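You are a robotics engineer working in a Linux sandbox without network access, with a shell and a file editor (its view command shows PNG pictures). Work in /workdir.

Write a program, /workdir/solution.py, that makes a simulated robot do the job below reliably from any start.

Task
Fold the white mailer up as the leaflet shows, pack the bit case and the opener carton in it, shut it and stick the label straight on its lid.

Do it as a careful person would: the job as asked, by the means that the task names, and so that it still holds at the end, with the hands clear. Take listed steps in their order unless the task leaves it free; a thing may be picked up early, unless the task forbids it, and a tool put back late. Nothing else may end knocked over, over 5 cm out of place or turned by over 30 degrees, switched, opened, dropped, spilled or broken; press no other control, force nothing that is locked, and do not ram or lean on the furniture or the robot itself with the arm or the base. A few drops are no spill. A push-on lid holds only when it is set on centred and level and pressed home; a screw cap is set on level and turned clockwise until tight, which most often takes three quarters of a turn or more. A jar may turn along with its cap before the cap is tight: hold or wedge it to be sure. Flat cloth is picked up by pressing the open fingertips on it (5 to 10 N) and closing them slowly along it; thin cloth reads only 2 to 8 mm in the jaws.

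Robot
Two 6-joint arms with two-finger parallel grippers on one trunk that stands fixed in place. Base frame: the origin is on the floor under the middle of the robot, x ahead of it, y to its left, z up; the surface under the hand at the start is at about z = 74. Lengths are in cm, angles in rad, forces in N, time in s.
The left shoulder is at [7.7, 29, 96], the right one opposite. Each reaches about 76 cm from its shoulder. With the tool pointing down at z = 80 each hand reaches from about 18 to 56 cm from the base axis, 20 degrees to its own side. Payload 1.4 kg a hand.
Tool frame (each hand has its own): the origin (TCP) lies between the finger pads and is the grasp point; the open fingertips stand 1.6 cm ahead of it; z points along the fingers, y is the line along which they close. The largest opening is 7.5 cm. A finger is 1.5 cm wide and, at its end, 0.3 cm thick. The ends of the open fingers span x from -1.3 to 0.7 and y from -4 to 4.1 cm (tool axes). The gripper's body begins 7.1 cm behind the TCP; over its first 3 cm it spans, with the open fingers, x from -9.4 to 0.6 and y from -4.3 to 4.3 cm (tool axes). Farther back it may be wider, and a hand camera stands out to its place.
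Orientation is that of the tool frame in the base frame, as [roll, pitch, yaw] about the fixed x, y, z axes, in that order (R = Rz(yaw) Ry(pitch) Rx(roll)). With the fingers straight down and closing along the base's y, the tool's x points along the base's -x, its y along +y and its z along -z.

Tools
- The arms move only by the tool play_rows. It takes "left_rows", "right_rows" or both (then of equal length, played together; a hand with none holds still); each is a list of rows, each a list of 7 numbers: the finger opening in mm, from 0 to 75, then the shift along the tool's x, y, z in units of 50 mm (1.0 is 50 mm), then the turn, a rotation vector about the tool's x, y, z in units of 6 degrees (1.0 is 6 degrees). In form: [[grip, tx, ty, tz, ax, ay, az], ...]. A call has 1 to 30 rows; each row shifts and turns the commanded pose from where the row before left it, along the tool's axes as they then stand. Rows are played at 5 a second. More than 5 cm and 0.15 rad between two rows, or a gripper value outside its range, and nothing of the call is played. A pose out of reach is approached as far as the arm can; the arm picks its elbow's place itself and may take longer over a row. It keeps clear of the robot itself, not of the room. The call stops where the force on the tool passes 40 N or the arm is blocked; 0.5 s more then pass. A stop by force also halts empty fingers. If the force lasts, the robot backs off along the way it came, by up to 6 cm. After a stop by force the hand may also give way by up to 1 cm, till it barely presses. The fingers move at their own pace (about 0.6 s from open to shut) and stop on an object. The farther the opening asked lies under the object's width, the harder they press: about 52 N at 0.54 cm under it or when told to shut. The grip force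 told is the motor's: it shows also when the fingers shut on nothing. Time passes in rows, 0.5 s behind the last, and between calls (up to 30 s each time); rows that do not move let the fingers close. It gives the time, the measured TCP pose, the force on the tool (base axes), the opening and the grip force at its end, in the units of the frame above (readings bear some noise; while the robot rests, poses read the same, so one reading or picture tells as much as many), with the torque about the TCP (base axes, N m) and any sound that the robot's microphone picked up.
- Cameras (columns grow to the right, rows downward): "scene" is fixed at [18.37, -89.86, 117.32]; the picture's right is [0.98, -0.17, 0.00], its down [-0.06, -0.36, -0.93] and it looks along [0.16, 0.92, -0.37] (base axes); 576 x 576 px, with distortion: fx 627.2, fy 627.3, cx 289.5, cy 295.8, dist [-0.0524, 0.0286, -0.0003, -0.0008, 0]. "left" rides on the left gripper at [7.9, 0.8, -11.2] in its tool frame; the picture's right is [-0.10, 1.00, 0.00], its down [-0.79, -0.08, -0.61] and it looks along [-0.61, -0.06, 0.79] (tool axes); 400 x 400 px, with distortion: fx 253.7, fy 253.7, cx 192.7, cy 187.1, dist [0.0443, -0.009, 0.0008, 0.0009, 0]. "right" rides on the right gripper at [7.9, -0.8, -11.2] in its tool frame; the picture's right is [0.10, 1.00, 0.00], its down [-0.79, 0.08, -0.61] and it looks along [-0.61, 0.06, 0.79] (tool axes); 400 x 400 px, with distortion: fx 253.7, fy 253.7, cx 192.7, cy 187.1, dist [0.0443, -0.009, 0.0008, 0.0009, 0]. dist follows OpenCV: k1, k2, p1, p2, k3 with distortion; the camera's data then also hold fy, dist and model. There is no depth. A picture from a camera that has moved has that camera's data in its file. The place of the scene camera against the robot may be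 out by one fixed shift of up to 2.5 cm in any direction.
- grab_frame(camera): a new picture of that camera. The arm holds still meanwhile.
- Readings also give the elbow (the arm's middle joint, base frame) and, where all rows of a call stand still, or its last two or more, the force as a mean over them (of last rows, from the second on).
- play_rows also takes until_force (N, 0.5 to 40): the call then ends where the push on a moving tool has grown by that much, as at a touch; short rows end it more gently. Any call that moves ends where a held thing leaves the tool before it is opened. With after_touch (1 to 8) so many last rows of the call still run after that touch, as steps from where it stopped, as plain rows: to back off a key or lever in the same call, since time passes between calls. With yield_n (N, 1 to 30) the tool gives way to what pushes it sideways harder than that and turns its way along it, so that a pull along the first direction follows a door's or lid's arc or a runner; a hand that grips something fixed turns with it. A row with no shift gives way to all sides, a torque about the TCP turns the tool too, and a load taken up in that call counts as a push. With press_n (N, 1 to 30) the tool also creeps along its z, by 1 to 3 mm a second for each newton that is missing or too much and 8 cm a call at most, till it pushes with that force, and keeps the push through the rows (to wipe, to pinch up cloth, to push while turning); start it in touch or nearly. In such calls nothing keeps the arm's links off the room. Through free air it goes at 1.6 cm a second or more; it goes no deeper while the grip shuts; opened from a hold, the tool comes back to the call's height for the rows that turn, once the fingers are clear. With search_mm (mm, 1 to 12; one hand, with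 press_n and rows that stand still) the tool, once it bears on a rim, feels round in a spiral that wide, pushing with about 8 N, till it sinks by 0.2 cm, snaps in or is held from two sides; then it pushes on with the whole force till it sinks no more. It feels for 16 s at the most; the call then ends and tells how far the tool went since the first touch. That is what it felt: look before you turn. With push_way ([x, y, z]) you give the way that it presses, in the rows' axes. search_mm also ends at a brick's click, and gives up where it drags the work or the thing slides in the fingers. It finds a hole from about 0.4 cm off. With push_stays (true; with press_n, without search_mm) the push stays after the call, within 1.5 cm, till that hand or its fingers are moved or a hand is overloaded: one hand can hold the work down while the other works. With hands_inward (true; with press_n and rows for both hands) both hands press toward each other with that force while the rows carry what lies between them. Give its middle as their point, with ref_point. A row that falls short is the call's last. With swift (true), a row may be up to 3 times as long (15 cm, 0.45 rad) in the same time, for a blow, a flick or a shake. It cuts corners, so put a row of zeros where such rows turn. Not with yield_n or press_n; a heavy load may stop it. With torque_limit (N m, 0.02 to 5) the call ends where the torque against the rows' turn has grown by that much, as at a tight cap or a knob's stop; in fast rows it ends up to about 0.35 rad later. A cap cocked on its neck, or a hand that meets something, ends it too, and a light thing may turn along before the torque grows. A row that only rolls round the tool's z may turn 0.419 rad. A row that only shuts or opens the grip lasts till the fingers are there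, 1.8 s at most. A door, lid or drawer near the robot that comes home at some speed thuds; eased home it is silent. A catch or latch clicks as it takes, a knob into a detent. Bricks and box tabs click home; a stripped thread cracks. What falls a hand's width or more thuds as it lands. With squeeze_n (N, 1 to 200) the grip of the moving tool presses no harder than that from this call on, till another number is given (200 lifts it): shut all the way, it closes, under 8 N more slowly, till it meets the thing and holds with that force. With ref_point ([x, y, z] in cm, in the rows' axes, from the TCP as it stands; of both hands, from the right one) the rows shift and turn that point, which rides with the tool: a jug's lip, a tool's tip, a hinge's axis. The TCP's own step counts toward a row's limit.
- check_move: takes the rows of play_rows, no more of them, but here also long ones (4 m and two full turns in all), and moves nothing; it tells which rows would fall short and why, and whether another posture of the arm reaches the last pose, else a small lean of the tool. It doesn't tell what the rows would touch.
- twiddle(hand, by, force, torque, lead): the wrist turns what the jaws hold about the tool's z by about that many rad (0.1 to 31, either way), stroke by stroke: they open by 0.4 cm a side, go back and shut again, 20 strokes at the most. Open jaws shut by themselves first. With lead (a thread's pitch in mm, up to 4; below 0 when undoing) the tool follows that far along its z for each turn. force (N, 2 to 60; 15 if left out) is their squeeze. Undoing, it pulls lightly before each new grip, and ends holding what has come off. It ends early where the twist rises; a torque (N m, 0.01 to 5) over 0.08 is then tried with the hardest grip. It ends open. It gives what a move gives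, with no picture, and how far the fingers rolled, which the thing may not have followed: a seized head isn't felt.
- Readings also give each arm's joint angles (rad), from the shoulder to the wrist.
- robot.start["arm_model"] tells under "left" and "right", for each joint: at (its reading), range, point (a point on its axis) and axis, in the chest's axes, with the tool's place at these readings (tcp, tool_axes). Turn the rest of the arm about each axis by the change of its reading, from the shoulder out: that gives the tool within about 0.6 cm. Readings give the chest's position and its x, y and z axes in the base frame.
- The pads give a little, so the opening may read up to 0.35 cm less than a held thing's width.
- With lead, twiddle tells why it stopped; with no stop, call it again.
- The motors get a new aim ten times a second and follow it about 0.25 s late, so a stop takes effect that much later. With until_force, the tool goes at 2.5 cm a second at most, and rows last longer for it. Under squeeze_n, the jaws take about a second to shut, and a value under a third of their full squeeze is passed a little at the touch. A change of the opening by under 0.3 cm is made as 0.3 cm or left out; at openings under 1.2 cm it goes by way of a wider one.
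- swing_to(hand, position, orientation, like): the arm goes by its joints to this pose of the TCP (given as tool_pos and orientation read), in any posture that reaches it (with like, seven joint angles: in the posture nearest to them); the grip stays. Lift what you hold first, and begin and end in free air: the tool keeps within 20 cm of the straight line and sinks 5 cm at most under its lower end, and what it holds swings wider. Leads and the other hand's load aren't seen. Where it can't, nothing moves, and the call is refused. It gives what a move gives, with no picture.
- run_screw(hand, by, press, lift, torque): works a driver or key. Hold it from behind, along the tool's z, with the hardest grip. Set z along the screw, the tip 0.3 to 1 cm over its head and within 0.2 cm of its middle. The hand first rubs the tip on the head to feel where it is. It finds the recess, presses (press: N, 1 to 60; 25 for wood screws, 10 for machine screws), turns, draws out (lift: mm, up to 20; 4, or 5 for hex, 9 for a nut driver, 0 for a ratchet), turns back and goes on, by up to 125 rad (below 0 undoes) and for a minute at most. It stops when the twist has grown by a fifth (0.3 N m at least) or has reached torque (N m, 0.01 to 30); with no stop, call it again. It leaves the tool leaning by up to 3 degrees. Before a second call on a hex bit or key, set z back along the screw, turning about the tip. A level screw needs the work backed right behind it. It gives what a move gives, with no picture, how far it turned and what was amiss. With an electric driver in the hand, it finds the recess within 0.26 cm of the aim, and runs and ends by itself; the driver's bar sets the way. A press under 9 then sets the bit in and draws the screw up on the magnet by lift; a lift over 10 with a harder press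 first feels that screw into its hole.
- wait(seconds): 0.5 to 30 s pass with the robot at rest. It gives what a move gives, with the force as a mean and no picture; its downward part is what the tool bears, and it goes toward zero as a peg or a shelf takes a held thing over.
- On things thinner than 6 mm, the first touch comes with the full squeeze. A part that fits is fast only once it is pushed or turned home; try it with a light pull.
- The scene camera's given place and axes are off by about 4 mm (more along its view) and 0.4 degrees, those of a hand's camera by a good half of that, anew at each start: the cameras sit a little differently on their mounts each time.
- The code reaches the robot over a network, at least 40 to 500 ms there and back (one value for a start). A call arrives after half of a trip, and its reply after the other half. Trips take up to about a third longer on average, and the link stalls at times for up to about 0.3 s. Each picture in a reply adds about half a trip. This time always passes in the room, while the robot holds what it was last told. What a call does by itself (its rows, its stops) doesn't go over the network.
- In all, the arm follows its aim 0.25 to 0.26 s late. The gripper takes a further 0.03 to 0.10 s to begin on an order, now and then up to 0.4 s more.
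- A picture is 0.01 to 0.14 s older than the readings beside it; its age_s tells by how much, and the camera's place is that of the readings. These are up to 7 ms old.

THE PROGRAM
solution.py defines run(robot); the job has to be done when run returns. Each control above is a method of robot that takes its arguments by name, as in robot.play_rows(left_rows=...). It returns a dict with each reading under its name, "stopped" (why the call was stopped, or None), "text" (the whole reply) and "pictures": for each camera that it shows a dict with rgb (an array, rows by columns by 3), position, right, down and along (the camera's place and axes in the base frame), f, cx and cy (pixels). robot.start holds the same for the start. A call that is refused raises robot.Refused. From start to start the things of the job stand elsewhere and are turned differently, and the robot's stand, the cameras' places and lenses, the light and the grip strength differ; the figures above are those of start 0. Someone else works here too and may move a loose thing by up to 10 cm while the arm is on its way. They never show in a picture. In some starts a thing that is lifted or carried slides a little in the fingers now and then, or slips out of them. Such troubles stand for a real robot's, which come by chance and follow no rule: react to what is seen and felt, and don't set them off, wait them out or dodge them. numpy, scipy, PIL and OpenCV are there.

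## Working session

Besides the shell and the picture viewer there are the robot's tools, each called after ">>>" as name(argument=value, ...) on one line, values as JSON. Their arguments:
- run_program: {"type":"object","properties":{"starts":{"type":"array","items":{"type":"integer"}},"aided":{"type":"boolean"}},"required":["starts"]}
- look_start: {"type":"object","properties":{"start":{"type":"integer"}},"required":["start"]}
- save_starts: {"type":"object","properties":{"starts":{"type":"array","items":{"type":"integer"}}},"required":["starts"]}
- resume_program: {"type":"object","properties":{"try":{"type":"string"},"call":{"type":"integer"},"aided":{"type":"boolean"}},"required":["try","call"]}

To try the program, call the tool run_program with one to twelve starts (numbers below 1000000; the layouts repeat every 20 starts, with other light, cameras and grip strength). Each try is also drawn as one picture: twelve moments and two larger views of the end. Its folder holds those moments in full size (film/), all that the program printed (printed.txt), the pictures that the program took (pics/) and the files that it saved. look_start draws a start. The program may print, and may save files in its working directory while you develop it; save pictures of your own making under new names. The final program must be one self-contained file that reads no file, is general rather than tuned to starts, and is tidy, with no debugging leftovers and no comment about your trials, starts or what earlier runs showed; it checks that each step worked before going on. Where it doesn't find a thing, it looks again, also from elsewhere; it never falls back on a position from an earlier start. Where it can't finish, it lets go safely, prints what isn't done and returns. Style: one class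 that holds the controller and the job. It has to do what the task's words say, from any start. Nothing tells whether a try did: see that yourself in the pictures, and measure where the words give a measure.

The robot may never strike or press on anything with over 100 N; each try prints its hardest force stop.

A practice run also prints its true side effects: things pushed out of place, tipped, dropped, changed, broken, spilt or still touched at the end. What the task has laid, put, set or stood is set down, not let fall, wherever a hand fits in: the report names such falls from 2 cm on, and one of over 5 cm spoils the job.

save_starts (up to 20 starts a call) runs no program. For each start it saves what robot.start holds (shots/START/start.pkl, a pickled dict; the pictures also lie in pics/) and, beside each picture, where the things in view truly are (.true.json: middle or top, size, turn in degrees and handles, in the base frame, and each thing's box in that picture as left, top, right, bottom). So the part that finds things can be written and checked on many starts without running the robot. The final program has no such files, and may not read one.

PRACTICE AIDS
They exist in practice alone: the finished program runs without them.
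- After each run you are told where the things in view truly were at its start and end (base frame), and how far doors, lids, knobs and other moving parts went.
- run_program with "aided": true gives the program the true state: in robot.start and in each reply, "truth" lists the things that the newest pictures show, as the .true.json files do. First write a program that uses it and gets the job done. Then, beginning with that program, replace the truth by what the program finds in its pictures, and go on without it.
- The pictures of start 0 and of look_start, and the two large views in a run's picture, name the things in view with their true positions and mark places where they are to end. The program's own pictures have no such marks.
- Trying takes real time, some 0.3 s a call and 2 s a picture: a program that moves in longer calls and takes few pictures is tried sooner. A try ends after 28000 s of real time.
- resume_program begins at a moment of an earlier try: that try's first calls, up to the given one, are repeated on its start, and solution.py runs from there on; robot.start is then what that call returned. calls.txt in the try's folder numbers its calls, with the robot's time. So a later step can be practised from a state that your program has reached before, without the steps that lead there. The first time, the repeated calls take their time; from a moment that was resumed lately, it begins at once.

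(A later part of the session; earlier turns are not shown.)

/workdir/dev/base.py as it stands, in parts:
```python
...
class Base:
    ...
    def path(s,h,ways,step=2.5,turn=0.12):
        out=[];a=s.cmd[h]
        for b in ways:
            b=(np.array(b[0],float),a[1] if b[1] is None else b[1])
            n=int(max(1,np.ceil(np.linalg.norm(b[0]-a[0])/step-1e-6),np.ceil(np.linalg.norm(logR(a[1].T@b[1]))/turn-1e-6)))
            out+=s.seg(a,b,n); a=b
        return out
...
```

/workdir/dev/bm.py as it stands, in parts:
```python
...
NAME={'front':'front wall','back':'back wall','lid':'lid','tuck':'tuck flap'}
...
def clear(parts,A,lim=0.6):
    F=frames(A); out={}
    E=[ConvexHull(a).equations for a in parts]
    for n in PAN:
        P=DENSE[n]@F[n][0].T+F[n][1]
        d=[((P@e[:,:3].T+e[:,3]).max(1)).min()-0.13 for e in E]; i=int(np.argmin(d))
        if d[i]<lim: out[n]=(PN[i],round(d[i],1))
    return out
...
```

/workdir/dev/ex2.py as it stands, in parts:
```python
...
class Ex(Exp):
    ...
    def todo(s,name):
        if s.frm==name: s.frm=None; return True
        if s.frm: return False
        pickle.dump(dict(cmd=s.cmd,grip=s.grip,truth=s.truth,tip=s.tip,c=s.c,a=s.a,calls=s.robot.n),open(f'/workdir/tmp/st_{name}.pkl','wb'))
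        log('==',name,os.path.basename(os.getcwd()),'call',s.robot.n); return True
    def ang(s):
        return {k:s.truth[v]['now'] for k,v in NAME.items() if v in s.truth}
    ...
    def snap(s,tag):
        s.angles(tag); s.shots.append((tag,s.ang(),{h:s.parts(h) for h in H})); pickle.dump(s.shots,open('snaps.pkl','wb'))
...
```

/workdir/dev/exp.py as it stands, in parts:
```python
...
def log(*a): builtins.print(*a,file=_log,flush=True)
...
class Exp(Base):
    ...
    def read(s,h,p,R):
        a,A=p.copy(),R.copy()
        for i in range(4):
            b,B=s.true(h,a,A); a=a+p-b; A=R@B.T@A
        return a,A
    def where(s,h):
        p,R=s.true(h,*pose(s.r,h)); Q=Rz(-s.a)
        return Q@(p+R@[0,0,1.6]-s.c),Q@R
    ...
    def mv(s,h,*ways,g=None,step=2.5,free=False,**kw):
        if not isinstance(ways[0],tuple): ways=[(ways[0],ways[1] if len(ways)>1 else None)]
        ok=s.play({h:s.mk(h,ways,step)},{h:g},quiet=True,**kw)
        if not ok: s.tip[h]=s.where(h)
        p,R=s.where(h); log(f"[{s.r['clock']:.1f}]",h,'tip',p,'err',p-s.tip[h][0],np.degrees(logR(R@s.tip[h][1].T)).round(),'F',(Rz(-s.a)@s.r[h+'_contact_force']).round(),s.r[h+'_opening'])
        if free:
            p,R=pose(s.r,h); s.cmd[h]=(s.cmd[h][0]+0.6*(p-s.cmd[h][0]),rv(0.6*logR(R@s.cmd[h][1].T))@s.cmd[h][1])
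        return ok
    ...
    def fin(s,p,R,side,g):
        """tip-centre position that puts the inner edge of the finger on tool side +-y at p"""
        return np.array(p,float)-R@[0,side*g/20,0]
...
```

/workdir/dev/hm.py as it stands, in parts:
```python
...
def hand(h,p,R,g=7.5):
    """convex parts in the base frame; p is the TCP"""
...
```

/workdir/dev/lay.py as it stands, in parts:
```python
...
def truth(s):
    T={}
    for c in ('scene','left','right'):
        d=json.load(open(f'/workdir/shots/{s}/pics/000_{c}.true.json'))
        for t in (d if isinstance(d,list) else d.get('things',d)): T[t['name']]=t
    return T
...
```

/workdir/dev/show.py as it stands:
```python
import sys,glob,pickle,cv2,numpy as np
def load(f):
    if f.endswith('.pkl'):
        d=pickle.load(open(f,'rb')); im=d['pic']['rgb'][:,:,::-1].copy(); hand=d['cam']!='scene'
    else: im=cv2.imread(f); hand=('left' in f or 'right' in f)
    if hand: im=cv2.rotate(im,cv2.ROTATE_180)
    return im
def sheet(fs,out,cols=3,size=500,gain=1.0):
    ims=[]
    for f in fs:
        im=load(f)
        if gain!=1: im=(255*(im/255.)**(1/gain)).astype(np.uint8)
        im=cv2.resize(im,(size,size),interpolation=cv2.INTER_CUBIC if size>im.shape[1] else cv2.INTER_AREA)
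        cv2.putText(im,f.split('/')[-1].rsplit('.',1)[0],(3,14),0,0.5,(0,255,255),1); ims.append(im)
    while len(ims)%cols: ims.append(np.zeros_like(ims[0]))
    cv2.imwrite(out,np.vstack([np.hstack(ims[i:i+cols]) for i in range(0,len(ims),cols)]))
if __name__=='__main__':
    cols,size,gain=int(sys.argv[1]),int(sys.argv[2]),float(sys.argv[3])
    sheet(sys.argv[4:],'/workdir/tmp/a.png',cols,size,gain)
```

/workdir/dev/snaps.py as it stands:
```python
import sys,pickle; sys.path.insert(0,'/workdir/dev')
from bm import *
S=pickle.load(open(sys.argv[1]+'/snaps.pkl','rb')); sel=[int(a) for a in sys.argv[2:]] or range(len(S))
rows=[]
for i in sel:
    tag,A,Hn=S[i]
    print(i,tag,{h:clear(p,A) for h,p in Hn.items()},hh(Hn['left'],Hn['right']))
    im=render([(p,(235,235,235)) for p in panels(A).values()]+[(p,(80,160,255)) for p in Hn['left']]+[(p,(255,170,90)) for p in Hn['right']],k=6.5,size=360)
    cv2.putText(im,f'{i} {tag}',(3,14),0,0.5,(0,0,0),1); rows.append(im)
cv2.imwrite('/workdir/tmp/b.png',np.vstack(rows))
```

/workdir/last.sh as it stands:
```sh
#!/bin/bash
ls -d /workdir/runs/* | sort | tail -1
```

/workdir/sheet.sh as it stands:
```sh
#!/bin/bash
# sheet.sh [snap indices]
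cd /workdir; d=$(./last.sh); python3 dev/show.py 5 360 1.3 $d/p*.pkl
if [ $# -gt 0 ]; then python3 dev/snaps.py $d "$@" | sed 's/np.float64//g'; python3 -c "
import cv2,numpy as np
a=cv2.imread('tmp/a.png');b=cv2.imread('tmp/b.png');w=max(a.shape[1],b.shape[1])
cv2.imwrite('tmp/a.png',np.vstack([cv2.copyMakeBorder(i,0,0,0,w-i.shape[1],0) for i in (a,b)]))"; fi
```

View /workdir/tmp/a.png

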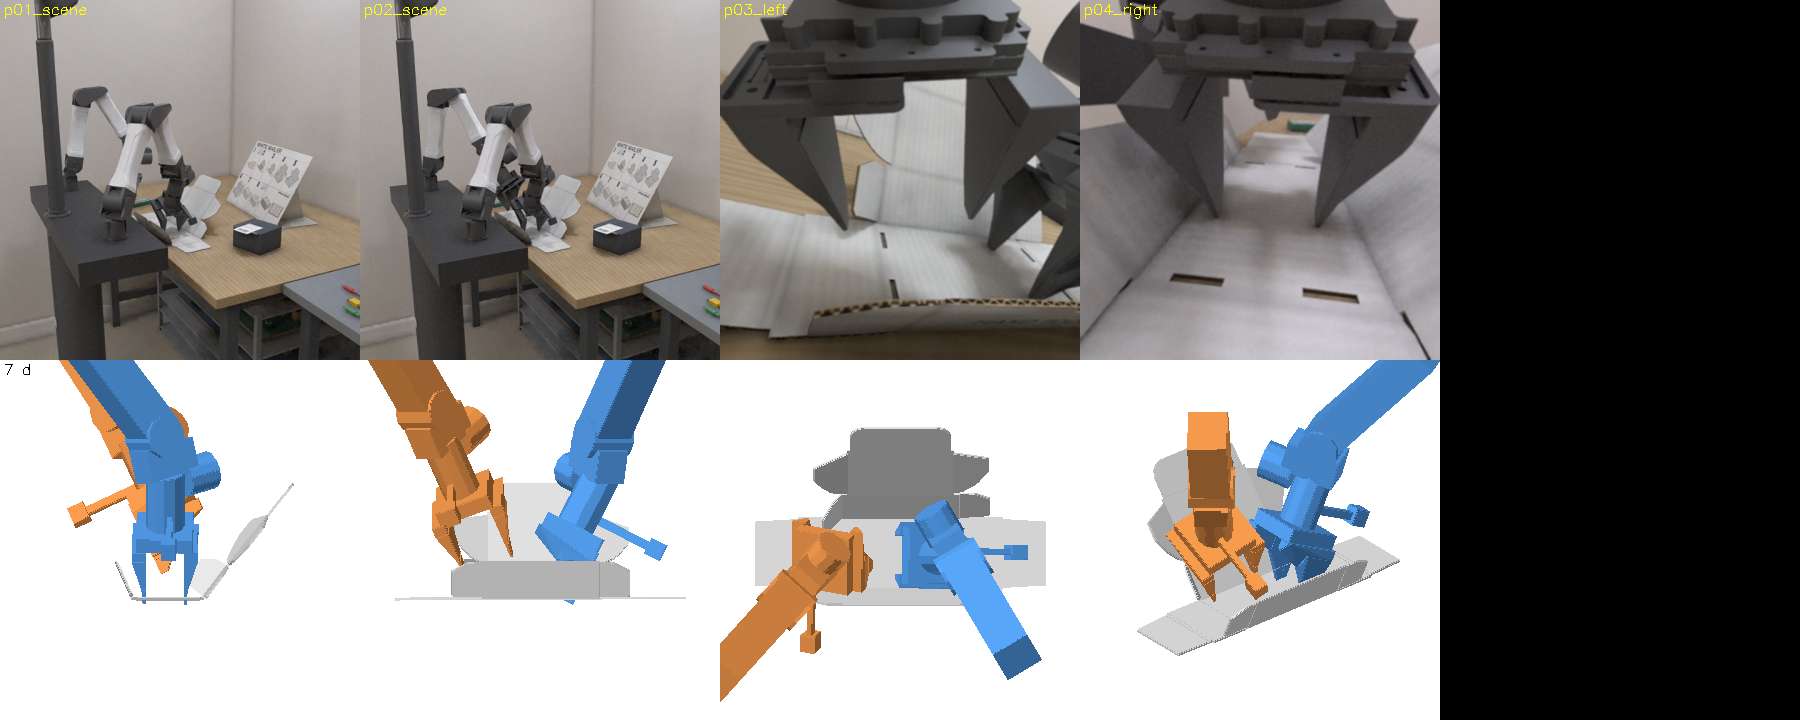

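```bash
cd /workdir; cat >> dev/ex2.py <<'E'
    def upd(s,r):
        super().upd(r)
        if r.get('truth'): s.fresh={t['name'].replace('white mailer ','') for t in r['truth']}
    def angles(s,tag=''):
        m=s.truth['white mailer']; f=lambda k:'' if NAME[k] in s.fresh else '?'
        log('   ',tag,' '.join(f'{k}={v:.0f}{f(k)}' for k,v in s.ang().items() if abs(v)>1.4 and k not in s.quiet),'| box',Rz(-s.a)@(m['centre']-s.c),round(m['yaw']+90-s.a),m['tilt'])
    quiet=()
    def go(s,h,*ways,g=None,A=None,**kw):
        """free move with a clearance report"""
        g0=s.grip[h] if g is None else g; A={**s.ang(),**(A or {})}; a=s.tip[h]; worst={}
        for b in ways:
            b=(np.array(b[0],float),a[1] if b[1] is None else b[1])
            for p,R in s.seg(a,b,int(np.linalg.norm(b[0]-a[0])/2)+1):
                Q=Rz(s.a)@R; parts=[(x-s.c)@Rz(s.a) for x in hand(h,s.c+Rz(s.a)@p-Q@[0,0,1.6],Q,g0/10)]
                for n,(w,d) in clear(parts,A,0.5).items():
                    if d<worst.get(n,(9,))[0]: worst[n]=(float(d),w,p.round())
            a=b
        if worst: log('   near',worst)
        return s.mv(h,*ways,g=g,free=True,**kw)
    def ear2(s,h,k,o,via=()):
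        sg=SG[h]; P=lambda x,y,z:([k*x,sg*y,z],o)
        s.go(h,*via,P(10,16,7),P(10,11.9,2.0),g=0)
        s.mv(h,P(4.8,12.2,2.0),P(3.0,11.3,2.5),P(2.8,9.3,3.2),P(3.4,7.6,3.6),step=1.2); s.snap('ear')
        s.mv(h,P(3.4,10,3.6),P(4,14,4),P(4,16,9),step=2); s.angles('  rel')
E
cat > solution.py <<'E'
import sys; sys.path.insert(0,'/workdir/dev')
from ex2 import *
rad=np.radians
def run(robot):
    b=Ex(robot,11,'ears'); L,R=H; b.quiet=('Lwing','Rwing','Rbear')
    if b.todo('ears'):
        o=ori(90,30,0)
        b.go(R,([-2,-20,14],None),([-1,-12,14],ori(60,20,0)),([0,-3,7],o),([0,-3,2],o),g=60); b.mv(R,([0,-3,0.4],o),([0,-3,0.4],o,[0,0,-26]),step=0.7); b.angles('held')
        b.ear2(L,1,ori(60,-30,-25),via=[([11,21,10],ori(30,-10,-40))])
        b.ear2(L,-1,ori(75,-30,0),via=[([-2,18,12],ori(70,-30,-10))]); b.pic('scene')
    if b.todo('side'):
        g=75; X=-1.5
        def F(y,z,pitch=0,roll=6):
            o=ori(0,pitch,roll); return b.fin([X,y,z],o,-1,g)+[0,0.3,0],o
        b.go(L,(F(22.9,8)),F(22.9,4),F(22.9,1.2),g=g)
        b.mv(L,F(22.9,-0.7),step=0.5); z=b.where(L)[0][2]-F(0,0)[0][2]+0.12; log('z',z)
        b.mv(L,F(22.9,z),F(20.8,z),step=0.5)
        b.mv(L,*[F(20.8-0.08*d*d-0.1*d,z+d) for d in (0.15,0.3,0.5,0.8,1.2,2,3,3.8)],step=1.2); b.snap('lifted')
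        b.mv(L,F(23.5,4),F(23.5,z+0.3,0,-15),step=1.2); b.snap('rel')
        b.mv(L,F(21.5,z+0.3,0,-15),F(20.5,1,0,-15),F(19.6,2.5,0,-15),F(18.3,4.5,5,-15),F(16,6.5,12,-15),step=1.2); b.snap('a')
        b.mv(L,F(13,8.5,18,-15),step=1.2); b.snap('b')
        b.mv(L,F(10,9.7,22,-15),F(7.5,9.7,25,-20),step=1.2); b.snap('c')
        b.mv(L,F(5.3,8.6,25,-22),F(4.0,7.0,25,-22),step=1.2); b.snap('d'); b.pic('scene'); b.pic(L); b.pic(R)
    b.todo('roll')
E
```

```text
(no output)
```

>>> resume_program(try="029_start11", call=52, aided=true)

```text
start 11: the program ran to its end; ended at 161 s after 21 calls; force stops 2, the hardest at 57 N; side effects: swap box is still touched; picture: runs/032_start11/film.png
truly, at the start (base frame, cm): white mailer middle [37.8, 2.7, 74.1], turned -87.0 degrees; bit case middle [37.4, 34.9, 74.9], turned -164.0 degrees; white mailer inside top [38.2, 2.7, 74.3], turned -87.0 degrees; opener carton middle [54.1, 35.6, 74.9], turned -175.0 degrees; label middle [50.2, -30.5, 81.5], turned -74.0 degrees; white mailer left inner wall middle [36.9, 22.1, 74.1], turned to 0.0 degrees (shut 90.0, open 0.0); white mailer left wall top middle [37.0, 18.6, 74.1], turned to 0.0 degrees (shut 90.0, open 0.0); white mailer left outer wall middle [37.2, 15.1, 74.1], turned to -0.0 degrees (shut 90.0, open 0.0); white mailer left front ear middle [28.8, 13.6, 74.1], turned to -0.0 degrees (shut 90.0, open 0.0); white mailer left back ear middle [45.6, 14.4, 74.1], turned to 0.0 degrees (shut 90.0, open 0.0); white mailer left lid wing middle [54.2, 14.0, 74.1], turned to 0.0 degrees (shut 90.0, open 0.0); white mailer front wall middle [29.3, 2.3, 74.1], turned to 0.0 degrees (shut 90.0, open 0.0); white mailer back wall middle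 [46.3, 3.1, 74.1], turned to -0.0 degrees (shut 90.0, open 0.0); label feeder middle [54.3, -29.3, 77.7], turned -74.0 degrees; white mailer right inner wall middle [38.7, -16.7, 74.1], turned to 0.0 degrees (shut 90.0, open 0.0); white mailer lid middle [54.7, 3.5, 74.1], turned to -0.0 degrees (shut 90.0, open 0.0)
truly, at the end (base frame, cm): white mailer middle [33.7, -0.2, 74.1], turned -84.0 degrees; bit case middle [37.4, 34.9, 74.9], turned -164.0 degrees; white mailer inside top [34.1, -0.2, 74.3], turned -84.0 degrees; label middle [50.2, -30.5, 81.5], turned -74.0 degrees; white mailer left front ear middle [27.6, 9.4, 77.8], turned to 58.8 degrees (shut 90.0, open 0.0); white mailer front wall middle [26.7, -0.9, 76.9], turned to 60.2 degrees (shut 90.0, open 0.0); white mailer back wall middle [40.7, 0.4, 76.8], turned to 57.4 degrees (shut 90.0, open 0.0); white mailer left back ear middle [38.0, 10.5, 77.8], turned to 56.3 degrees (shut 90.0, open 0.0); white mailer right outer wall middle [34.9, -12.7, 74.2], turned to 0.0 degrees (shut 90.0, open 0.0); white mailer left outer wall middle [32.5, 12.2, 74.2], turned to 0.1 degrees (shut 90.0, open 0.0); white mailer right front ear middle [27.9, -12.2, 76.8], turned to 1.4 degrees (shut 90.0, open 0.0); white mailer right back ear middle [42.0, -10.8, 76.5], turned to -6.4 degrees (shut 90.0, open 0.0); white mailer left wall top middle [32.1, 15.7, 74.2], turned to 0.4 degrees (shut 90.0, open 0.0); white mailer right wall top middle [35.2, -16.2, 74.2], turned to 0.1 degrees (shut 90.0, open 0.0); white mailer left inner wall middle [31.8, 19.1, 74.3], turned to 1.7 degrees (shut 90.0, open 0.0); white mailer left lid wing middle [43.6, 11.2, 84.3], turned to 15.0 degrees (shut 90.0, open 0.0)
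truly, parts that move: white mailer left inner wall turns from 90 (shut) to 0 (open) degrees: 0 at the start, -0.1 to 16.2 on the way, 1.7 at the end; white mailer left wall top turns from 90 (shut) to 0 (open) degrees: 0 at the start, -0.2 to 0.4 on the way, 0.4 at the end; white mailer left outer wall turns from 90 (shut) to 0 (open) degrees: -0 at the start, -0 to 0.3 on the way, 0.1 at the end; white mailer left front ear turns from 90 (shut) to 0 (open) degrees: -0 at the start, -0 to 58.8 on the way, 58.8 at the end; white mailer left back ear turns from 90 (shut) to 0 (open) degrees: 0 at the start, 0 to 113.2 on the way, 56.3 at the end; white mailer left lid wing turns from 90 (shut) to 0 (open) degrees: 0 at the start, 0 to 15 on the way, 15 at the end; white mailer front wall turns from 90 (shut) to 0 (open) degrees: 0 at the start, 0 to 60.2 on the way, 60.2 at the end; white mailer back wall turns from 90 (shut) to 0 (open) degrees: -0 at the start, -0 to 61.6 on the way, 57.4 at the end
```

```bash
cd /workdir; cat $(./last.sh)/log.txt; ./sheet.sh 7
```

```text
[117.7] right tip [-0.03 -3.1   2.32] err [-0.03 -0.1   0.32] [-0. -0. -0.] F [-0. -0.  2.] 6.03
[120.2] right tip [-0.57 -3.56 -0.33] err [-0.57 -0.56 -0.73] [-1.  1. -0.] F [-1. -2. 27.] 6.0
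    held front=51 back=62 | box [0.  0.  0.1] 0 0
[124.6] left tip [ 9.66 11.6   1.99] err [-0.34 -0.3  -0.01] [-1.  1. -1.] F [-3.  0.  2.] 0.0
[127.5] left tip [3.2  7.62 3.51] err [-0.2   0.02 -0.09] [-0.  1. -0.] F [-1.  1. -2.] 0.0
    ear front=51 back=57 Lbear=113 | box [0.  0.  0.1] 0 0
[129.9] left tip [ 3.92 16.16  8.75] err [-0.08  0.16 -0.25] [0. 1. 1.] F [-1. -0. -3.] 0.0
      rel front=51 back=57 Lbear=56 | box [0.  0.  0.1] 0 0
   near {'Lfear': (0.4, 'mid', array([-10.,  12.,   2.]))}
[132.8] left tip [-10.08  11.81   2.32] err [-0.08 -0.09  0.32] [-0.  0. -0.] F [ 0. -0.  3.] 0.0
[135.8] left tip [-3.56  7.75  3.22] err [-0.16  0.15 -0.38] [ 1.  0. -0.] F [ 1.  2. -1.] 0.0
    ear front=60 back=57 Lbear=56 | box [0.  0.  0.1] 0 0
[138.2] left tip [-4.09 15.93  8.71] err [-0.09 -0.07 -0.29] [1. 0. 0.] F [-0. -0. -2.] 0.0
      rel front=60 back=57 Lbear=56 | box [0.  0.  0.1] 0 0
== side 032_start11 call 61
[142.9] left tip [-1.47 26.83  1.58] err [ 0.03 -0.1  -0.01] [0. 0. 0.] F [0. 1. 2.] 7.5
[144.4] left tip [-1.57 26.93  0.04] err [-0.07  0.    0.34] [-0.  0.  0.] F [ 1.  0. 19.] 7.47
z -0.23657302616934256
[146.3] left tip [-1.51 26.41  0.43] err [-0.01  1.58  0.27] [ 4.  0. -1.] F [-1.  7.  8.] 7.43
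[148.7] left tip [-1.52 25.33  3.97] err [-0.02  2.04  0.01] [ 5. -0. -2.] F [2. 7. 0.] 7.43
    lifted front=60 back=57 Lfear=59 Lbear=56 Linner=16 | box [0.  0.  0.1] 0 0
[151.4] left cmd [29.28 27.4  74.9 ] err [-0.28  0.17  1.53] rot [3.4 2.3 1.1] F [2.0, 1.1, 9.5] open 7.5 ['stopped in row 9 (left hand): the force on the tool passed its limit at 57 N (the readings are from after the ']
[151.4] left tip [-1.82 27.71  0.59] err [0. 0. 0.] [0. 0. 0.] F [2. 1. 9.] 7.5
    rel front=60 back=57 Lfear=59 Lbear=56 Linner=2 | box [ 0.1  -0.01  0.1 ] 0 0
[152.9] left cmd [29.96 19.98 81.38] err [-1.39  7.65 -5.23] rot [ 5.3 15.   0.7] F [2.2, -0.2, 16.8] open 7.47 ['stopped in row 4 (left hand): the force on the tool passed its limit at 55 N (the readings are from after the ']
[152.9] left tip [-2.25 27.92  0.31] err [0. 0. 0.] [0. 0. 0.] F [ 2. -0. 17.] 7.47
    a front=60 back=57 Lfear=59 Lbear=56 Linner=2 | box [0.11 0.09 0.1 ] 0 0
[156.1] left tip [-1.68 16.79  7.47] err [-0.48 -0.14 -0.1 ] [-2.  1. -0.] F [ 2.  0. -0.] 7.5
    b front=60 back=57 Lfear=59 Lbear=56 Linner=2 | box [0.11 0.09 0.1 ] 0 0
[158.1] left tip [-1.25 11.46  8.67] err [-0.29  0.13  0.13] [-1.  0.  0.] F [-2.  2.  0.] 7.5
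    c front=60 back=57 Lfear=59 Lbear=56 Linner=2 | box [0.11 0.09 0.1 ] 0 0
[159.8] left tip [-1.28  7.63  5.93] err [-0.37 -0.15  0.21] [-1.  0. -0.] F [-1.  2.  2.] 7.5
    d front=60 back=57 Lfear=59 Lbear=56 Linner=2 | box [0.11 0.09 0.1 ] 0 0
== roll 032_start11 call 73
7 d {'left': {}, 'right': {'base': ('tip', (-0.2))}} ((3.0), 'mid', 'fin')
```

View /workdir/tmp/a.png

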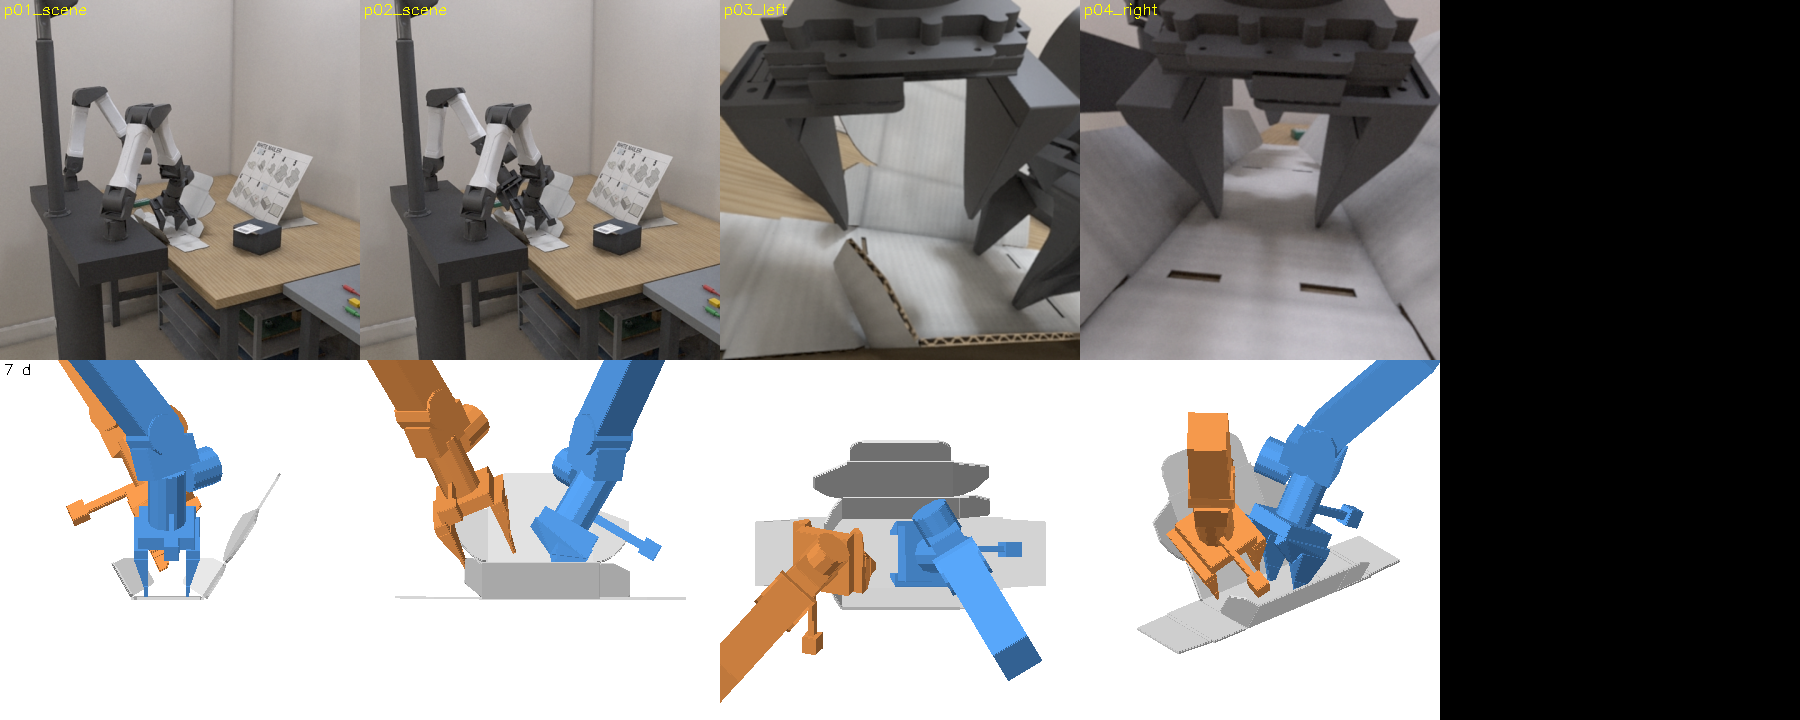

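```bash
cd /workdir; python3 - <<'E'
import pickle
L=pickle.load(open('runs/032_start11/calls.pkl','rb'))
for c,r in L[:9]:
    T=r.get('truth') or []
    print(r['clock'],[(t['name'].replace('white mailer ','').replace('left ','L').replace('right ','R'),t.get('now')) for t in T if 'now' in t])
print(L[0][1].keys()); print(L[0][1]['truth'][0]); print([t for t in L[0][1]['truth'] if 'now' in t][0])
E
sed -n 50,60p runs/032_start11/calls.txt | cut -c1-150; ls runs/032_start11/pics | head -40 | tr '\n' ' '
```

```text
117.7 [('back wall', 61.6), ('front wall', 51.2), ('Router wall', -0.0), ('Rback ear', -6.4), ('Rfront ear', 1.4), ('Llid wing', 15.0), ('Rwall top', 0.1), ('lid', 1.1), ('Lback ear', 0.0), ('Rlid wing', -6.7), ('Rinner wall', -0.1)]
120.2 [('back wall', 61.6), ('front wall', 51.2), ('Router wall', -0.0), ('Rfront ear', 1.4), ('Rback ear', -6.4), ('Llid wing', 15.0), ('Rwall top', 0.1), ('Lback ear', 0.0), ('lid', 1.1), ('Rlid wing', -6.7), ('Rinner wall', -0.1)]
124.6 [('Lback ear', 0.0), ('Llid wing', 15.0), ('back wall', 61.6), ('front wall', 51.2), ('Router wall', 0.0), ('Louter wall', 0.3), ('Rfront ear', 1.4), ('Rback ear', -6.4), ('Lwall top', -0.2), ('Linner wall', -0.1), ('Rwall top', 0.1)]
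127.5 [('Lback ear', 113.2), ('Louter wall', 0.3), ('front wall', 51.2), ('back wall', 57.4), ('Router wall', 0.0), ('Lwall top', -0.2), ('Llid wing', 15.0), ('Rfront ear', 1.4), ('Rback ear', -6.4), ('Linner wall', -0.1), ('Rwall top', 0.1)]
129.9 [('front wall', 51.2), ('back wall', 57.4), ('Router wall', 0.0), ('Lback ear', 56.4), ('Llid wing', 15.0), ('Rfront ear', 1.4), ('Rback ear', -6.4), ('Lwall top', -0.2), ('Linner wall', -0.1), ('Louter wall', 0.3), ('Rwall top', 0.1)]
132.8 [('front wall', 51.2), ('back wall', 57.4), ('Router wall', 0.0), ('Rfront ear', 1.4), ('Rback ear', -6.4), ('Louter wall', 0.3), ('Lwall top', -0.2), ('Rwall top', 0.1), ('Linner wall', -0.1), ('lid', 1.0), ('Rinner wall', -0.1)]
135.8 [('Louter wall', 0.3), ('front wall', 60.2), ('back wall', 57.4), ('Router wall', 0.0), ('Lback ear', 56.3), ('Lwall top', -0.2), ('Rfront ear', 1.4), ('Rback ear', -6.4), ('Rwall top', 0.1), ('Linner wall', -0.1), ('lid', 1.0)]
138.2 [('front wall', 60.2), ('back wall', 57.4), ('Router wall', 0.0), ('Rfront ear', 1.4), ('Rback ear', -6.4), ('Lwall top', -0.2), ('Linner wall', -0.1), ('Louter wall', 0.3), ('Rwall top', 0.1), ('Lback ear', 56.3), ('lid', 1.0)]
142.9 [('front wall', 60.2), ('Linner wall', -0.1), ('back wall', 57.4), ('Router wall', 0.0), ('Rfront ear', 1.4), ('Rback ear', -6.4), ('Rwall top', 0.1), ('lid', 1.0), ('Louter wall', 0.3), ('Lfront ear', 58.8), ('Rinner wall', -0.1), ('Lback ear', 56.3)]
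dict_keys(['stopped', 'clock', 'left_tool_pos', 'left_orientation', 'left_contact_force', 'left_torque', 'left_opening', 'left_finger_force', 'left_joint angles', 'left_elbow', 'right_tool_pos', 'right_orientation', 'right_contact_force', 'right_torque', 'right_opening', 'right_finger_force', 'right_joint angles', 'right_elbow', "right joints allow a turn about the tool's z of", 'chest position', 'chest axes', 'truth'])
{'name': 'white mailer', 'centre': [33.6, -0.3, 74.2], 'size': [18.6, 10.8, 0.3], 'yaw': -84.0, 'tilt': 0, 'foot_top_z': [74.0, 74.3]}
{'name': 'white mailer back wall', 'centre': [40.5, 0.4, 76.9], 'moves': 'turns', 'axis': [0.1, -1.0, 0.0], 'pivot': [39.0, 0.2, 74.2], 'now': 61.6, 'shut_open': [90.0, 0.0]}
50 109.9 s play_rows
51 111.9 s play_rows
52 112.1 s grab_frame
53 117.7 s play_rows
54 120.2 s play_rows
55 124.6 s play_rows
56 127.5 s play_rows
57 129.9 s play_rows
58 132.8 s play_rows
59 135.8 s play_rows
60 138.2 s play_rows
079_scene.json 079_scene.png 091_scene.json 091_scene.png 103_scene.json 103_scene.png 104_left.json 104_left.png 105_right.json 105_right.png 
```

```bash
cd /workdir; python3 - <<'E'
s=open('solution.py').read()
s=s.replace("Ex(robot,11,'ears')","Ex(robot,11,'side')")
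i=s.index("        b.mv(L,F(23.5,4),F(23.5,z+0.3,0,-15)")
s=s[:i]+'''        b.mv(L,F(23.5,4),step=1.2); b.pic('scene'); b.snap('rel')
    if b.todo('scoop'):
        X=-1.5; g=0
        def F(y,z,pitch=0,roll=-25):
            o=ori(0,pitch,roll); return b.fin([X,y,z],o,-1,g)+[0,0.3,0],o
        b.go(L,F(24,4),F(23.5,1.5),g=0)
        b.mv(L,F(23.3,0.2),F(21.3,0.2),F(20,1),F(19,2.5),F(17.8,4.5,5),F(15.8,6.5,12),step=1.2); b.snap('a')
        b.mv(L,F(13,8.5,18),step=1.2); b.snap('b')
        g=65; b.mv(L,F(12,9,18,-20),g=g,step=1.2)
        b.mv(L,F(10,9.7,22,-15),F(7.5,9.7,25,-20),step=1.2); b.snap('c')
        b.mv(L,F(5.3,8.6,25,-22),F(4.0,7.0,25,-22),step=1.2); b.snap('d'); b.pic('scene'); b.pic(L); b.pic(R)
    b.todo('roll')
'''
open('solution.py','w').write(s)
s=open('dev/ex2.py').read()
s=s.replace("if abs(v)>1.4 and k not in s.quiet","if (abs(v)>1.4 and k not in s.quiet) or k in s.show").replace("    quiet=()","    quiet=();show=()")
open('dev/ex2.py','w').write(s)
E
sed -i "s/b.quiet=(/b.show=('Ltop','Linner','Louter'); b.quiet=(/" solution.py
```

```text
(no output)
```

>>> resume_program(try="032_start11", call=61, aided=true)

```text
start 11: the program ran to its end; ended at 163 s after 15 calls; force stops 0; side effects: swap box is still touched; picture: runs/033_start11/film.png
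truly, at the start (base frame, cm): white mailer middle [37.8, 2.7, 74.1], turned -87.0 degrees; bit case middle [37.4, 34.9, 74.9], turned -164.0 degrees; white mailer inside top [38.2, 2.7, 74.3], turned -87.0 degrees; opener carton middle [54.1, 35.6, 74.9], turned -175.0 degrees; label middle [50.2, -30.5, 81.5], turned -74.0 degrees; white mailer left inner wall middle [36.9, 22.1, 74.1], turned to 0.0 degrees (shut 90.0, open 0.0); white mailer left wall top middle [37.0, 18.6, 74.1], turned to 0.0 degrees (shut 90.0, open 0.0); white mailer left outer wall middle [37.2, 15.1, 74.1], turned to -0.0 degrees (shut 90.0, open 0.0); white mailer left front ear middle [28.8, 13.6, 74.1], turned to -0.0 degrees (shut 90.0, open 0.0); white mailer left back ear middle [45.6, 14.4, 74.1], turned to 0.0 degrees (shut 90.0, open 0.0); white mailer left lid wing middle [54.2, 14.0, 74.1], turned to 0.0 degrees (shut 90.0, open 0.0); white mailer front wall middle [29.3, 2.3, 74.1], turned to 0.0 degrees (shut 90.0, open 0.0); white mailer back wall middle [46.3, 3.1, 74.1], turned to -0.0 degrees (shut 90.0, open 0.0); label feeder middle [54.3, -29.3, 77.7], turned -74.0 degrees; white mailer right inner wall middle [38.7, -16.7, 74.1], turned to 0.0 degrees (shut 90.0, open 0.0); white mailer lid middle [54.7, 3.5, 74.1], turned to -0.0 degrees (shut 90.0, open 0.0)
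truly, at the end (base frame, cm): white mailer middle [33.6, -0.3, 74.1], turned -84.0 degrees; bit case middle [37.4, 34.9, 74.9], turned -164.0 degrees; white mailer inside top [34.0, -0.2, 74.3], turned -84.0 degrees; label middle [50.2, -30.5, 81.5], turned -74.0 degrees; white mailer left front ear middle [27.6, 9.4, 77.8], turned to 58.8 degrees (shut 90.0, open 0.0); white mailer front wall middle [26.7, -0.9, 76.9], turned to 60.2 degrees (shut 90.0, open 0.0); white mailer left back ear middle [38.0, 10.5, 77.8], turned to 56.3 degrees (shut 90.0, open 0.0); white mailer back wall middle [40.7, 0.4, 76.8], turned to 57.4 degrees (shut 90.0, open 0.0); white mailer left outer wall middle [32.4, 12.2, 74.2], turned to 0.0 degrees (shut 90.0, open 0.0); white mailer right outer wall middle [34.9, -12.7, 74.1], turned to 0.0 degrees (shut 90.0, open 0.0); white mailer right front ear middle [27.9, -12.3, 76.8], turned to 1.4 degrees (shut 90.0, open 0.0); white mailer right back ear middle [42.0, -10.9, 76.5], turned to -6.4 degrees (shut 90.0, open 0.0); white mailer left wall top middle [32.1, 15.6, 74.2], turned to -0.3 degrees (shut 90.0, open 0.0); white mailer right wall top middle [35.2, -16.2, 74.2], turned to 0.1 degrees (shut 90.0, open 0.0); white mailer left lid wing middle [43.6, 11.2, 84.3], turned to 15.0 degrees (shut 90.0, open 0.0); white mailer left inner wall middle [31.8, 19.0, 74.2], turned to 1.0 degrees (shut 90.0, open 0.0)
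truly, parts that move: white mailer left inner wall turns from 90 (shut) to 0 (open) degrees: 0 at the start, -0.1 to 16 on the way, 1 at the end; white mailer left wall top turns from 90 (shut) to 0 (open) degrees: 0 at the start, -0.3 to 0 on the way, -0.3 at the end; white mailer left outer wall turns from 90 (shut) to 0 (open) degrees: -0 at the start, -0 to 0.3 on the way, 0 at the end; white mailer left front ear turns from 90 (shut) to 0 (open) degrees: -0 at the start, -0 to 58.8 on the way, 58.8 at the end; white mailer left back ear turns from 90 (shut) to 0 (open) degrees: 0 at the start, 0 to 113.2 on the way, 56.3 at the end; white mailer left lid wing turns from 90 (shut) to 0 (open) degrees: 0 at the start, 0 to 15 on the way, 15 at the end; white mailer front wall turns from 90 (shut) to 0 (open) degrees: 0 at the start, 0 to 60.2 on the way, 60.2 at the end; white mailer back wall turns from 90 (shut) to 0 (open) degrees: -0 at the start, -0 to 61.6 on the way, 57.4 at the end
```

```bash
cd /workdir; cat $(./last.sh)/log.txt; ./sheet.sh 5
```

```text
[142.9] left tip [-1.45 26.83  1.56] err [ 0.05 -0.1  -0.03] [0. 0. 0.] F [-0. -0.  1.] 7.5
[144.4] left tip [-1.64 26.91  0.06] err [-0.14 -0.02  0.37] [-0.  0.  0.] F [ 3.  0. 19.] 7.47
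z -0.20797801169198177
[146.3] left tip [-1.54 26.4   0.41] err [-0.04  1.57  0.22] [ 4.  0. -1.] F [-0.  8.  8.] 7.43
[148.7] left tip [-1.55 25.35  3.99] err [-0.05  2.05  0.  ] [ 5.  0. -2.] F [ 3.  6. -0.] 7.45
    lifted front=60 back=57 Lfear=59 Lbear=56 Louter=0 Ltop=-0? Linner=16 | box [0.  0.  0.1] 0 0
[150.2] left tip [-1.49 27.63  4.22] err [ 0.01  0.11 -0.17] [1. 0. 0.] F [ 2. -1. -1.] 7.5
    rel front=60 back=57 Lfear=59 Lbear=56 Louter=0? Ltop=-0? Linner=2 | box [0.  0.  0.1] 0 0
== scoop 033_start11 call 67
[152.8] left tip [-1.54 23.96  1.58] err [-0.04  0.16  0.08] [1. 0. 0.] F [-3. -0.  1.] 0.0
[156.2] left tip [-1.66 16.14  6.33] err [-0.16  0.04 -0.17] [-0.  1. -0.] F [ 0. -0. -1.] 0.0
    a front=60 back=57 Lfear=59 Lbear=56 Louter=0 Ltop=-0? Linner=1 | box [0.  0.  0.1] 0 0
[157.5] left tip [-1.64 13.22  8.4 ] err [-0.14 -0.08 -0.1 ] [-0.  1. -0.] F [-0.  1. -2.] 0.0
    b front=60 back=57 Lfear=59 Lbear=56 Louter=0 Ltop=-0? Linner=1 | box [0.  0.  0.1] 0 0
[158.6] left tip [-1.15 15.14  8.  ] err [ 0.01 -0.21  0.06] [-0.  0. -0.] F [-3.  1.  1.] 6.51
[160.4] left tip [-0.98 11.07  8.52] err [ 0.05  0.21 -0.18] [ 0.  0. -0.] F [-1.  2.  0.] 6.51
    c front=60 back=57 Lfear=59 Lbear=56 Louter=0 Ltop=-0? Linner=1 | box [0.  0.  0.1] 0 0
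[162.1] left tip [-1.11  7.58  5.7 ] err [-0.12  0.27 -0.2 ] [ 0.  0. -0.] F [-1.  3.  1.] 6.51
    d front=60 back=57 Lfear=59 Lbear=56 Louter=0 Ltop=-0? Linner=1 | box [0.  0.  0.1] 0 0
== roll 033_start11 call 76
5 d {'left': {}, 'right': {'base': ('tip', (-0.2))}} ((3.3), 'mid', 'fin')
```

View /workdir/tmp/a.png

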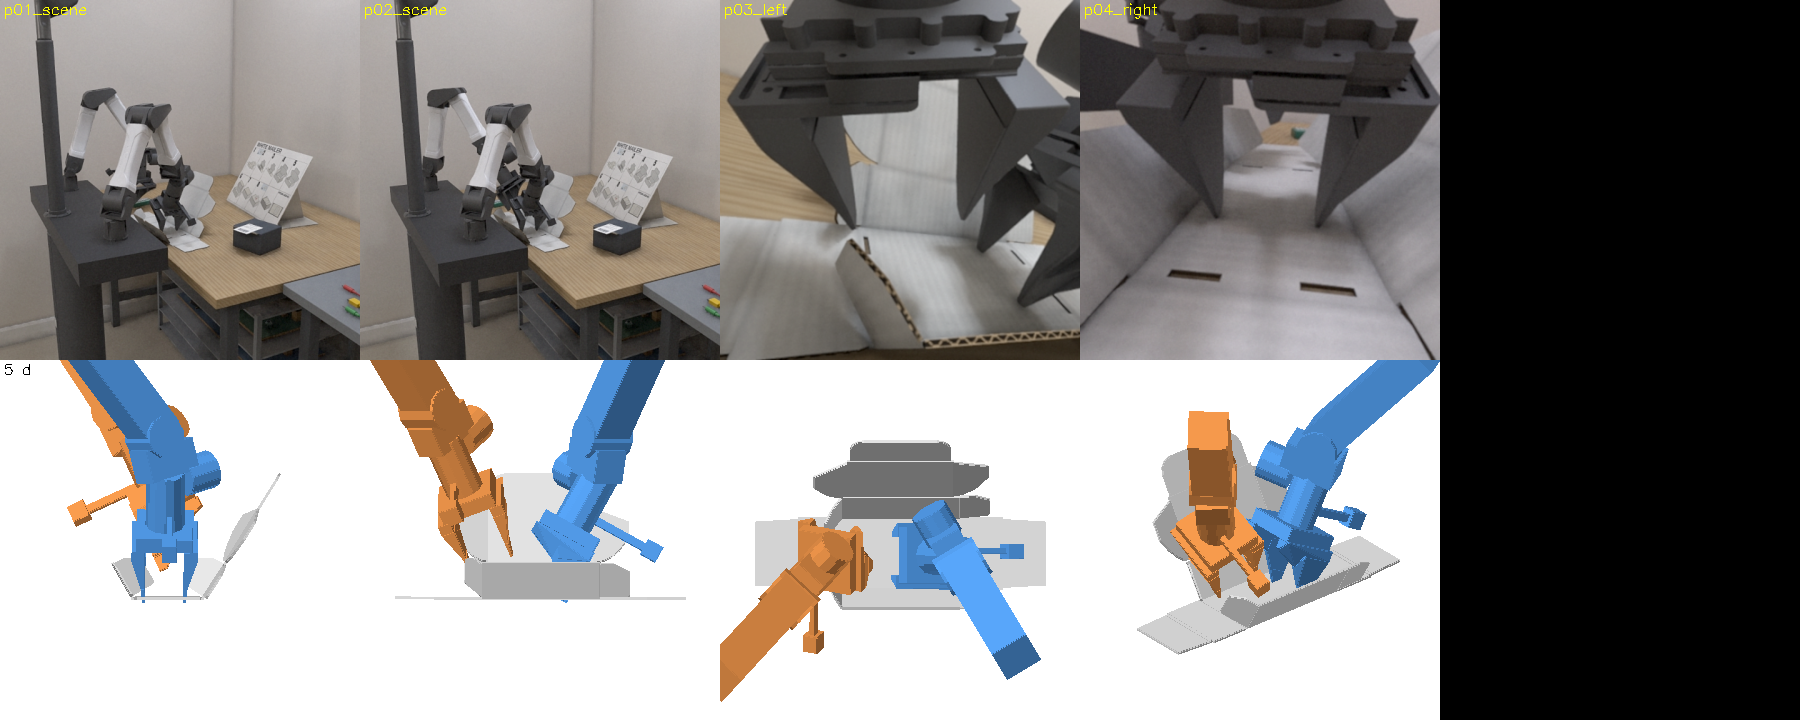

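```bash
cd /workdir; python3 - <<'E'
s=open('solution.py').read()
s=s.replace("""b.snap('lifted')
        b.mv(L,F(23.5,4),step=1.2)""","""b.snap('lifted')
        b.mv(L,F(18.5,4.5),F(17.8,5.1),F(17.0,5.6),step=1); b.snap('more')
        b.mv(L,F(19,5.2),F(21,4),F(23.5,2.5),step=1.2)""")
open('solution.py','w').write(s)
E
```

```text
(no output)
```

>>> resume_program(try="032_start11", call=61, aided=true)

```text
start 11: the program ran to its end; ended at 165 s after 16 calls; force stops 0; side effects: swap box is still touched; swap box left inner is still touched; picture: runs/034_start11/film.png
truly, at the start (base frame, cm): white mailer middle [37.8, 2.7, 74.1], turned -87.0 degrees; bit case middle [37.4, 34.9, 74.9], turned -164.0 degrees; white mailer inside top [38.2, 2.7, 74.3], turned -87.0 degrees; opener carton middle [54.1, 35.6, 74.9], turned -175.0 degrees; label middle [50.2, -30.5, 81.5], turned -74.0 degrees; white mailer left inner wall middle [36.9, 22.1, 74.1], turned to 0.0 degrees (shut 90.0, open 0.0); white mailer left wall top middle [37.0, 18.6, 74.1], turned to 0.0 degrees (shut 90.0, open 0.0); white mailer left outer wall middle [37.2, 15.1, 74.1], turned to -0.0 degrees (shut 90.0, open 0.0); white mailer left front ear middle [28.8, 13.6, 74.1], turned to -0.0 degrees (shut 90.0, open 0.0); white mailer left back ear middle [45.6, 14.4, 74.1], turned to 0.0 degrees (shut 90.0, open 0.0); white mailer left lid wing middle [54.2, 14.0, 74.1], turned to 0.0 degrees (shut 90.0, open 0.0); white mailer front wall middle [29.3, 2.3, 74.1], turned to 0.0 degrees (shut 90.0, open 0.0); white mailer back wall middle [46.3, 3.1, 74.1], turned to -0.0 degrees (shut 90.0, open 0.0); label feeder middle [54.3, -29.3, 77.7], turned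 -74.0 degrees; white mailer right inner wall middle [38.7, -16.7, 74.1], turned to 0.0 degrees (shut 90.0, open 0.0); white mailer lid middle [54.7, 3.5, 74.1], turned to -0.0 degrees (shut 90.0, open 0.0)
truly, at the end (base frame, cm): white mailer middle [33.6, -0.3, 74.1], turned -84.0 degrees; bit case middle [37.4, 34.9, 74.9], turned -164.0 degrees; white mailer inside top [34.0, -0.2, 74.3], turned -84.0 degrees; label middle [50.2, -30.5, 81.5], turned -74.0 degrees; white mailer left wall top middle [32.8, 8.0, 80.7], turned to 16.6 degrees (shut 90.0, open 0.0); white mailer left inner wall middle [33.2, 4.8, 81.1], turned to 63.6 degrees (shut 90.0, open 0.0); white mailer left outer wall middle [32.8, 8.6, 77.3], turned to 97.7 degrees (shut 90.0, open 0.0); white mailer left front ear middle [27.8, 7.6, 77.9], turned to 104.2 degrees (shut 90.0, open 0.0); white mailer left back ear middle [38.2, 8.7, 78.0], turned to 102.4 degrees (shut 90.0, open 0.0); white mailer front wall middle [26.6, -1.0, 76.8], turned to 58.1 degrees (shut 90.0, open 0.0); white mailer back wall middle [40.9, 0.4, 76.7], turned to 52.4 degrees (shut 90.0, open 0.0); white mailer right outer wall middle [34.9, -12.7, 74.1], turned to 0.0 degrees (shut 90.0, open 0.0); white mailer right front ear middle [27.8, -12.3, 76.7], turned to 1.4 degrees (shut 90.0, open 0.0); white mailer right back ear middle [42.2, -10.9, 76.4], turned to -6.4 degrees (shut 90.0, open 0.0); white mailer right wall top middle [35.2, -16.2, 74.2], turned to 0.1 degrees (shut 90.0, open 0.0); white mailer left lid wing middle [44.5, 11.3, 83.7], turned to 15.0 degrees (shut 90.0, open 0.0)
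truly, parts that move: white mailer left inner wall turns from 90 (shut) to 0 (open) degrees: 0 at the start, -0.1 to 63.6 on the way, 63.6 at the end; white mailer left wall top turns from 90 (shut) to 0 (open) degrees: 0 at the start, -0.2 to 16.6 on the way, 16.6 at the end; white mailer left outer wall turns from 90 (shut) to 0 (open) degrees: -0 at the start, -0 to 97.7 on the way, 97.7 at the end; white mailer left front ear turns from 90 (shut) to 0 (open) degrees: -0 at the start, -0 to 104.2 on the way, 104.2 at the end; white mailer left back ear turns from 90 (shut) to 0 (open) degrees: 0 at the start, 0 to 102.4 on the way, 102.4 at the end; white mailer left lid wing turns from 90 (shut) to 0 (open) degrees: 0 at the start, 0 to 15 on the way, 15 at the end; white mailer front wall turns from 90 (shut) to 0 (open) degrees: 0 at the start, 0 to 60.2 on the way, 58.1 at the end; white mailer back wall turns from 90 (shut) to 0 (open) degrees: -0 at the start, -0 to 57.4 on the way, 52.4 at the end
```

```bash
cd /workdir; cat $(./last.sh)/log.txt; ./sheet.sh 6
```

```text
[142.9] left tip [-1.45 26.82  1.54] err [ 0.05 -0.11 -0.05] [0. 0. 0.] F [-2. -0.  1.] 7.5
[144.4] left tip [-1.63 26.86  0.06] err [-0.13 -0.07  0.37] [-0.  0.  0.] F [ 0.  1. 19.] 7.47
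z -0.20729629387142662
[146.4] left tip [-1.54 26.41  0.41] err [-0.04  1.58  0.23] [ 4. -0. -1.] F [-1.  8.  7.] 7.43
[148.7] left tip [-1.55 25.3   4.02] err [-0.05  2.01  0.03] [ 5. -0. -2.] F [2. 8. 1.] 7.43
    lifted front=60 back=57 Lfear=59 Lbear=56? Louter=-0 Ltop=15 Linner=16 | box [0.  0.  0.1] 0 0
[150.3] left tip [-1.59 23.11  6.17] err [-0.09  2.08  0.18] [ 6.  0. -2.] F [2. 7. 4.] 7.43
    more front=60 back=57 Lfear=59 Lbear=56? Louter=-0 Ltop=12 Linner=48 | box [0.  0.  0.1] 0 0
[152.4] left tip [-1.48 27.63  3.07] err [0.02 0.1  0.18] [ 1. -0.  0.] F [-1. -1.  1.] 7.5
    rel front=60 back=57 Lfear=59 Lbear=56? Louter=-0? Ltop=2 Linner=21 | box [0.  0.  0.1] 0 0
== scoop 034_start11 call 68
[155.0] left tip [-1.61 24.01  1.41] err [-0.11  0.21 -0.09] [ 0. -0. -0.] F [-1.  0.  2.] 0.0
[158.3] left tip [-1.44 16.44  6.24] err [ 0.06  0.34 -0.26] [ 1. -0. -0.] F [ 4.  0. -1.] 0.0
    a front=60 back=57 Lfear=59 Lbear=56 Louter=18 Ltop=14 Linner=50 | box [0.  0.  0.1] 0 0
[159.7] left tip [-1.48 13.56  8.32] err [ 0.02  0.26 -0.18] [ 1.  0. -0.] F [4. 2. 1.] 0.0
    b front=60 back=57 Lfear=59 Lbear=56 Louter=39 Ltop=15 Linner=51 | box [0.  0.  0.1] 0 0
[160.8] left tip [-1.16 15.31  7.91] err [-0.01 -0.05 -0.03] [-0.  1.  0.] F [ 1. -0.  0.] 6.51
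[162.6] left tip [-1.12 11.26  8.52] err [-0.09  0.4  -0.17] [ 1.  0. -0.] F [3. 0. 0.] 6.51
    c front=58 back=52 Lfear=81 Lbear=80 Louter=75 Ltop=13 Linner=48 | box [0.  0.  0.1] 0 0
[164.4] left tip [-1.02  7.39  6.  ] err [-0.04  0.08  0.1 ] [-0.  0. -0.] F [-2.  3.  3.] 6.51
    d front=58 back=52 Lfear=104 Lbear=102 Louter=98 Ltop=17 Linner=64 | box [0.  0.  0.1] 0 0
== roll 034_start11 call 77
6 d {'left': {'Linner': ('tip', (-0.3))}, 'right': {'base': ('tip', (-0.2))}} ((3.0), 'mid', 'fin')
```

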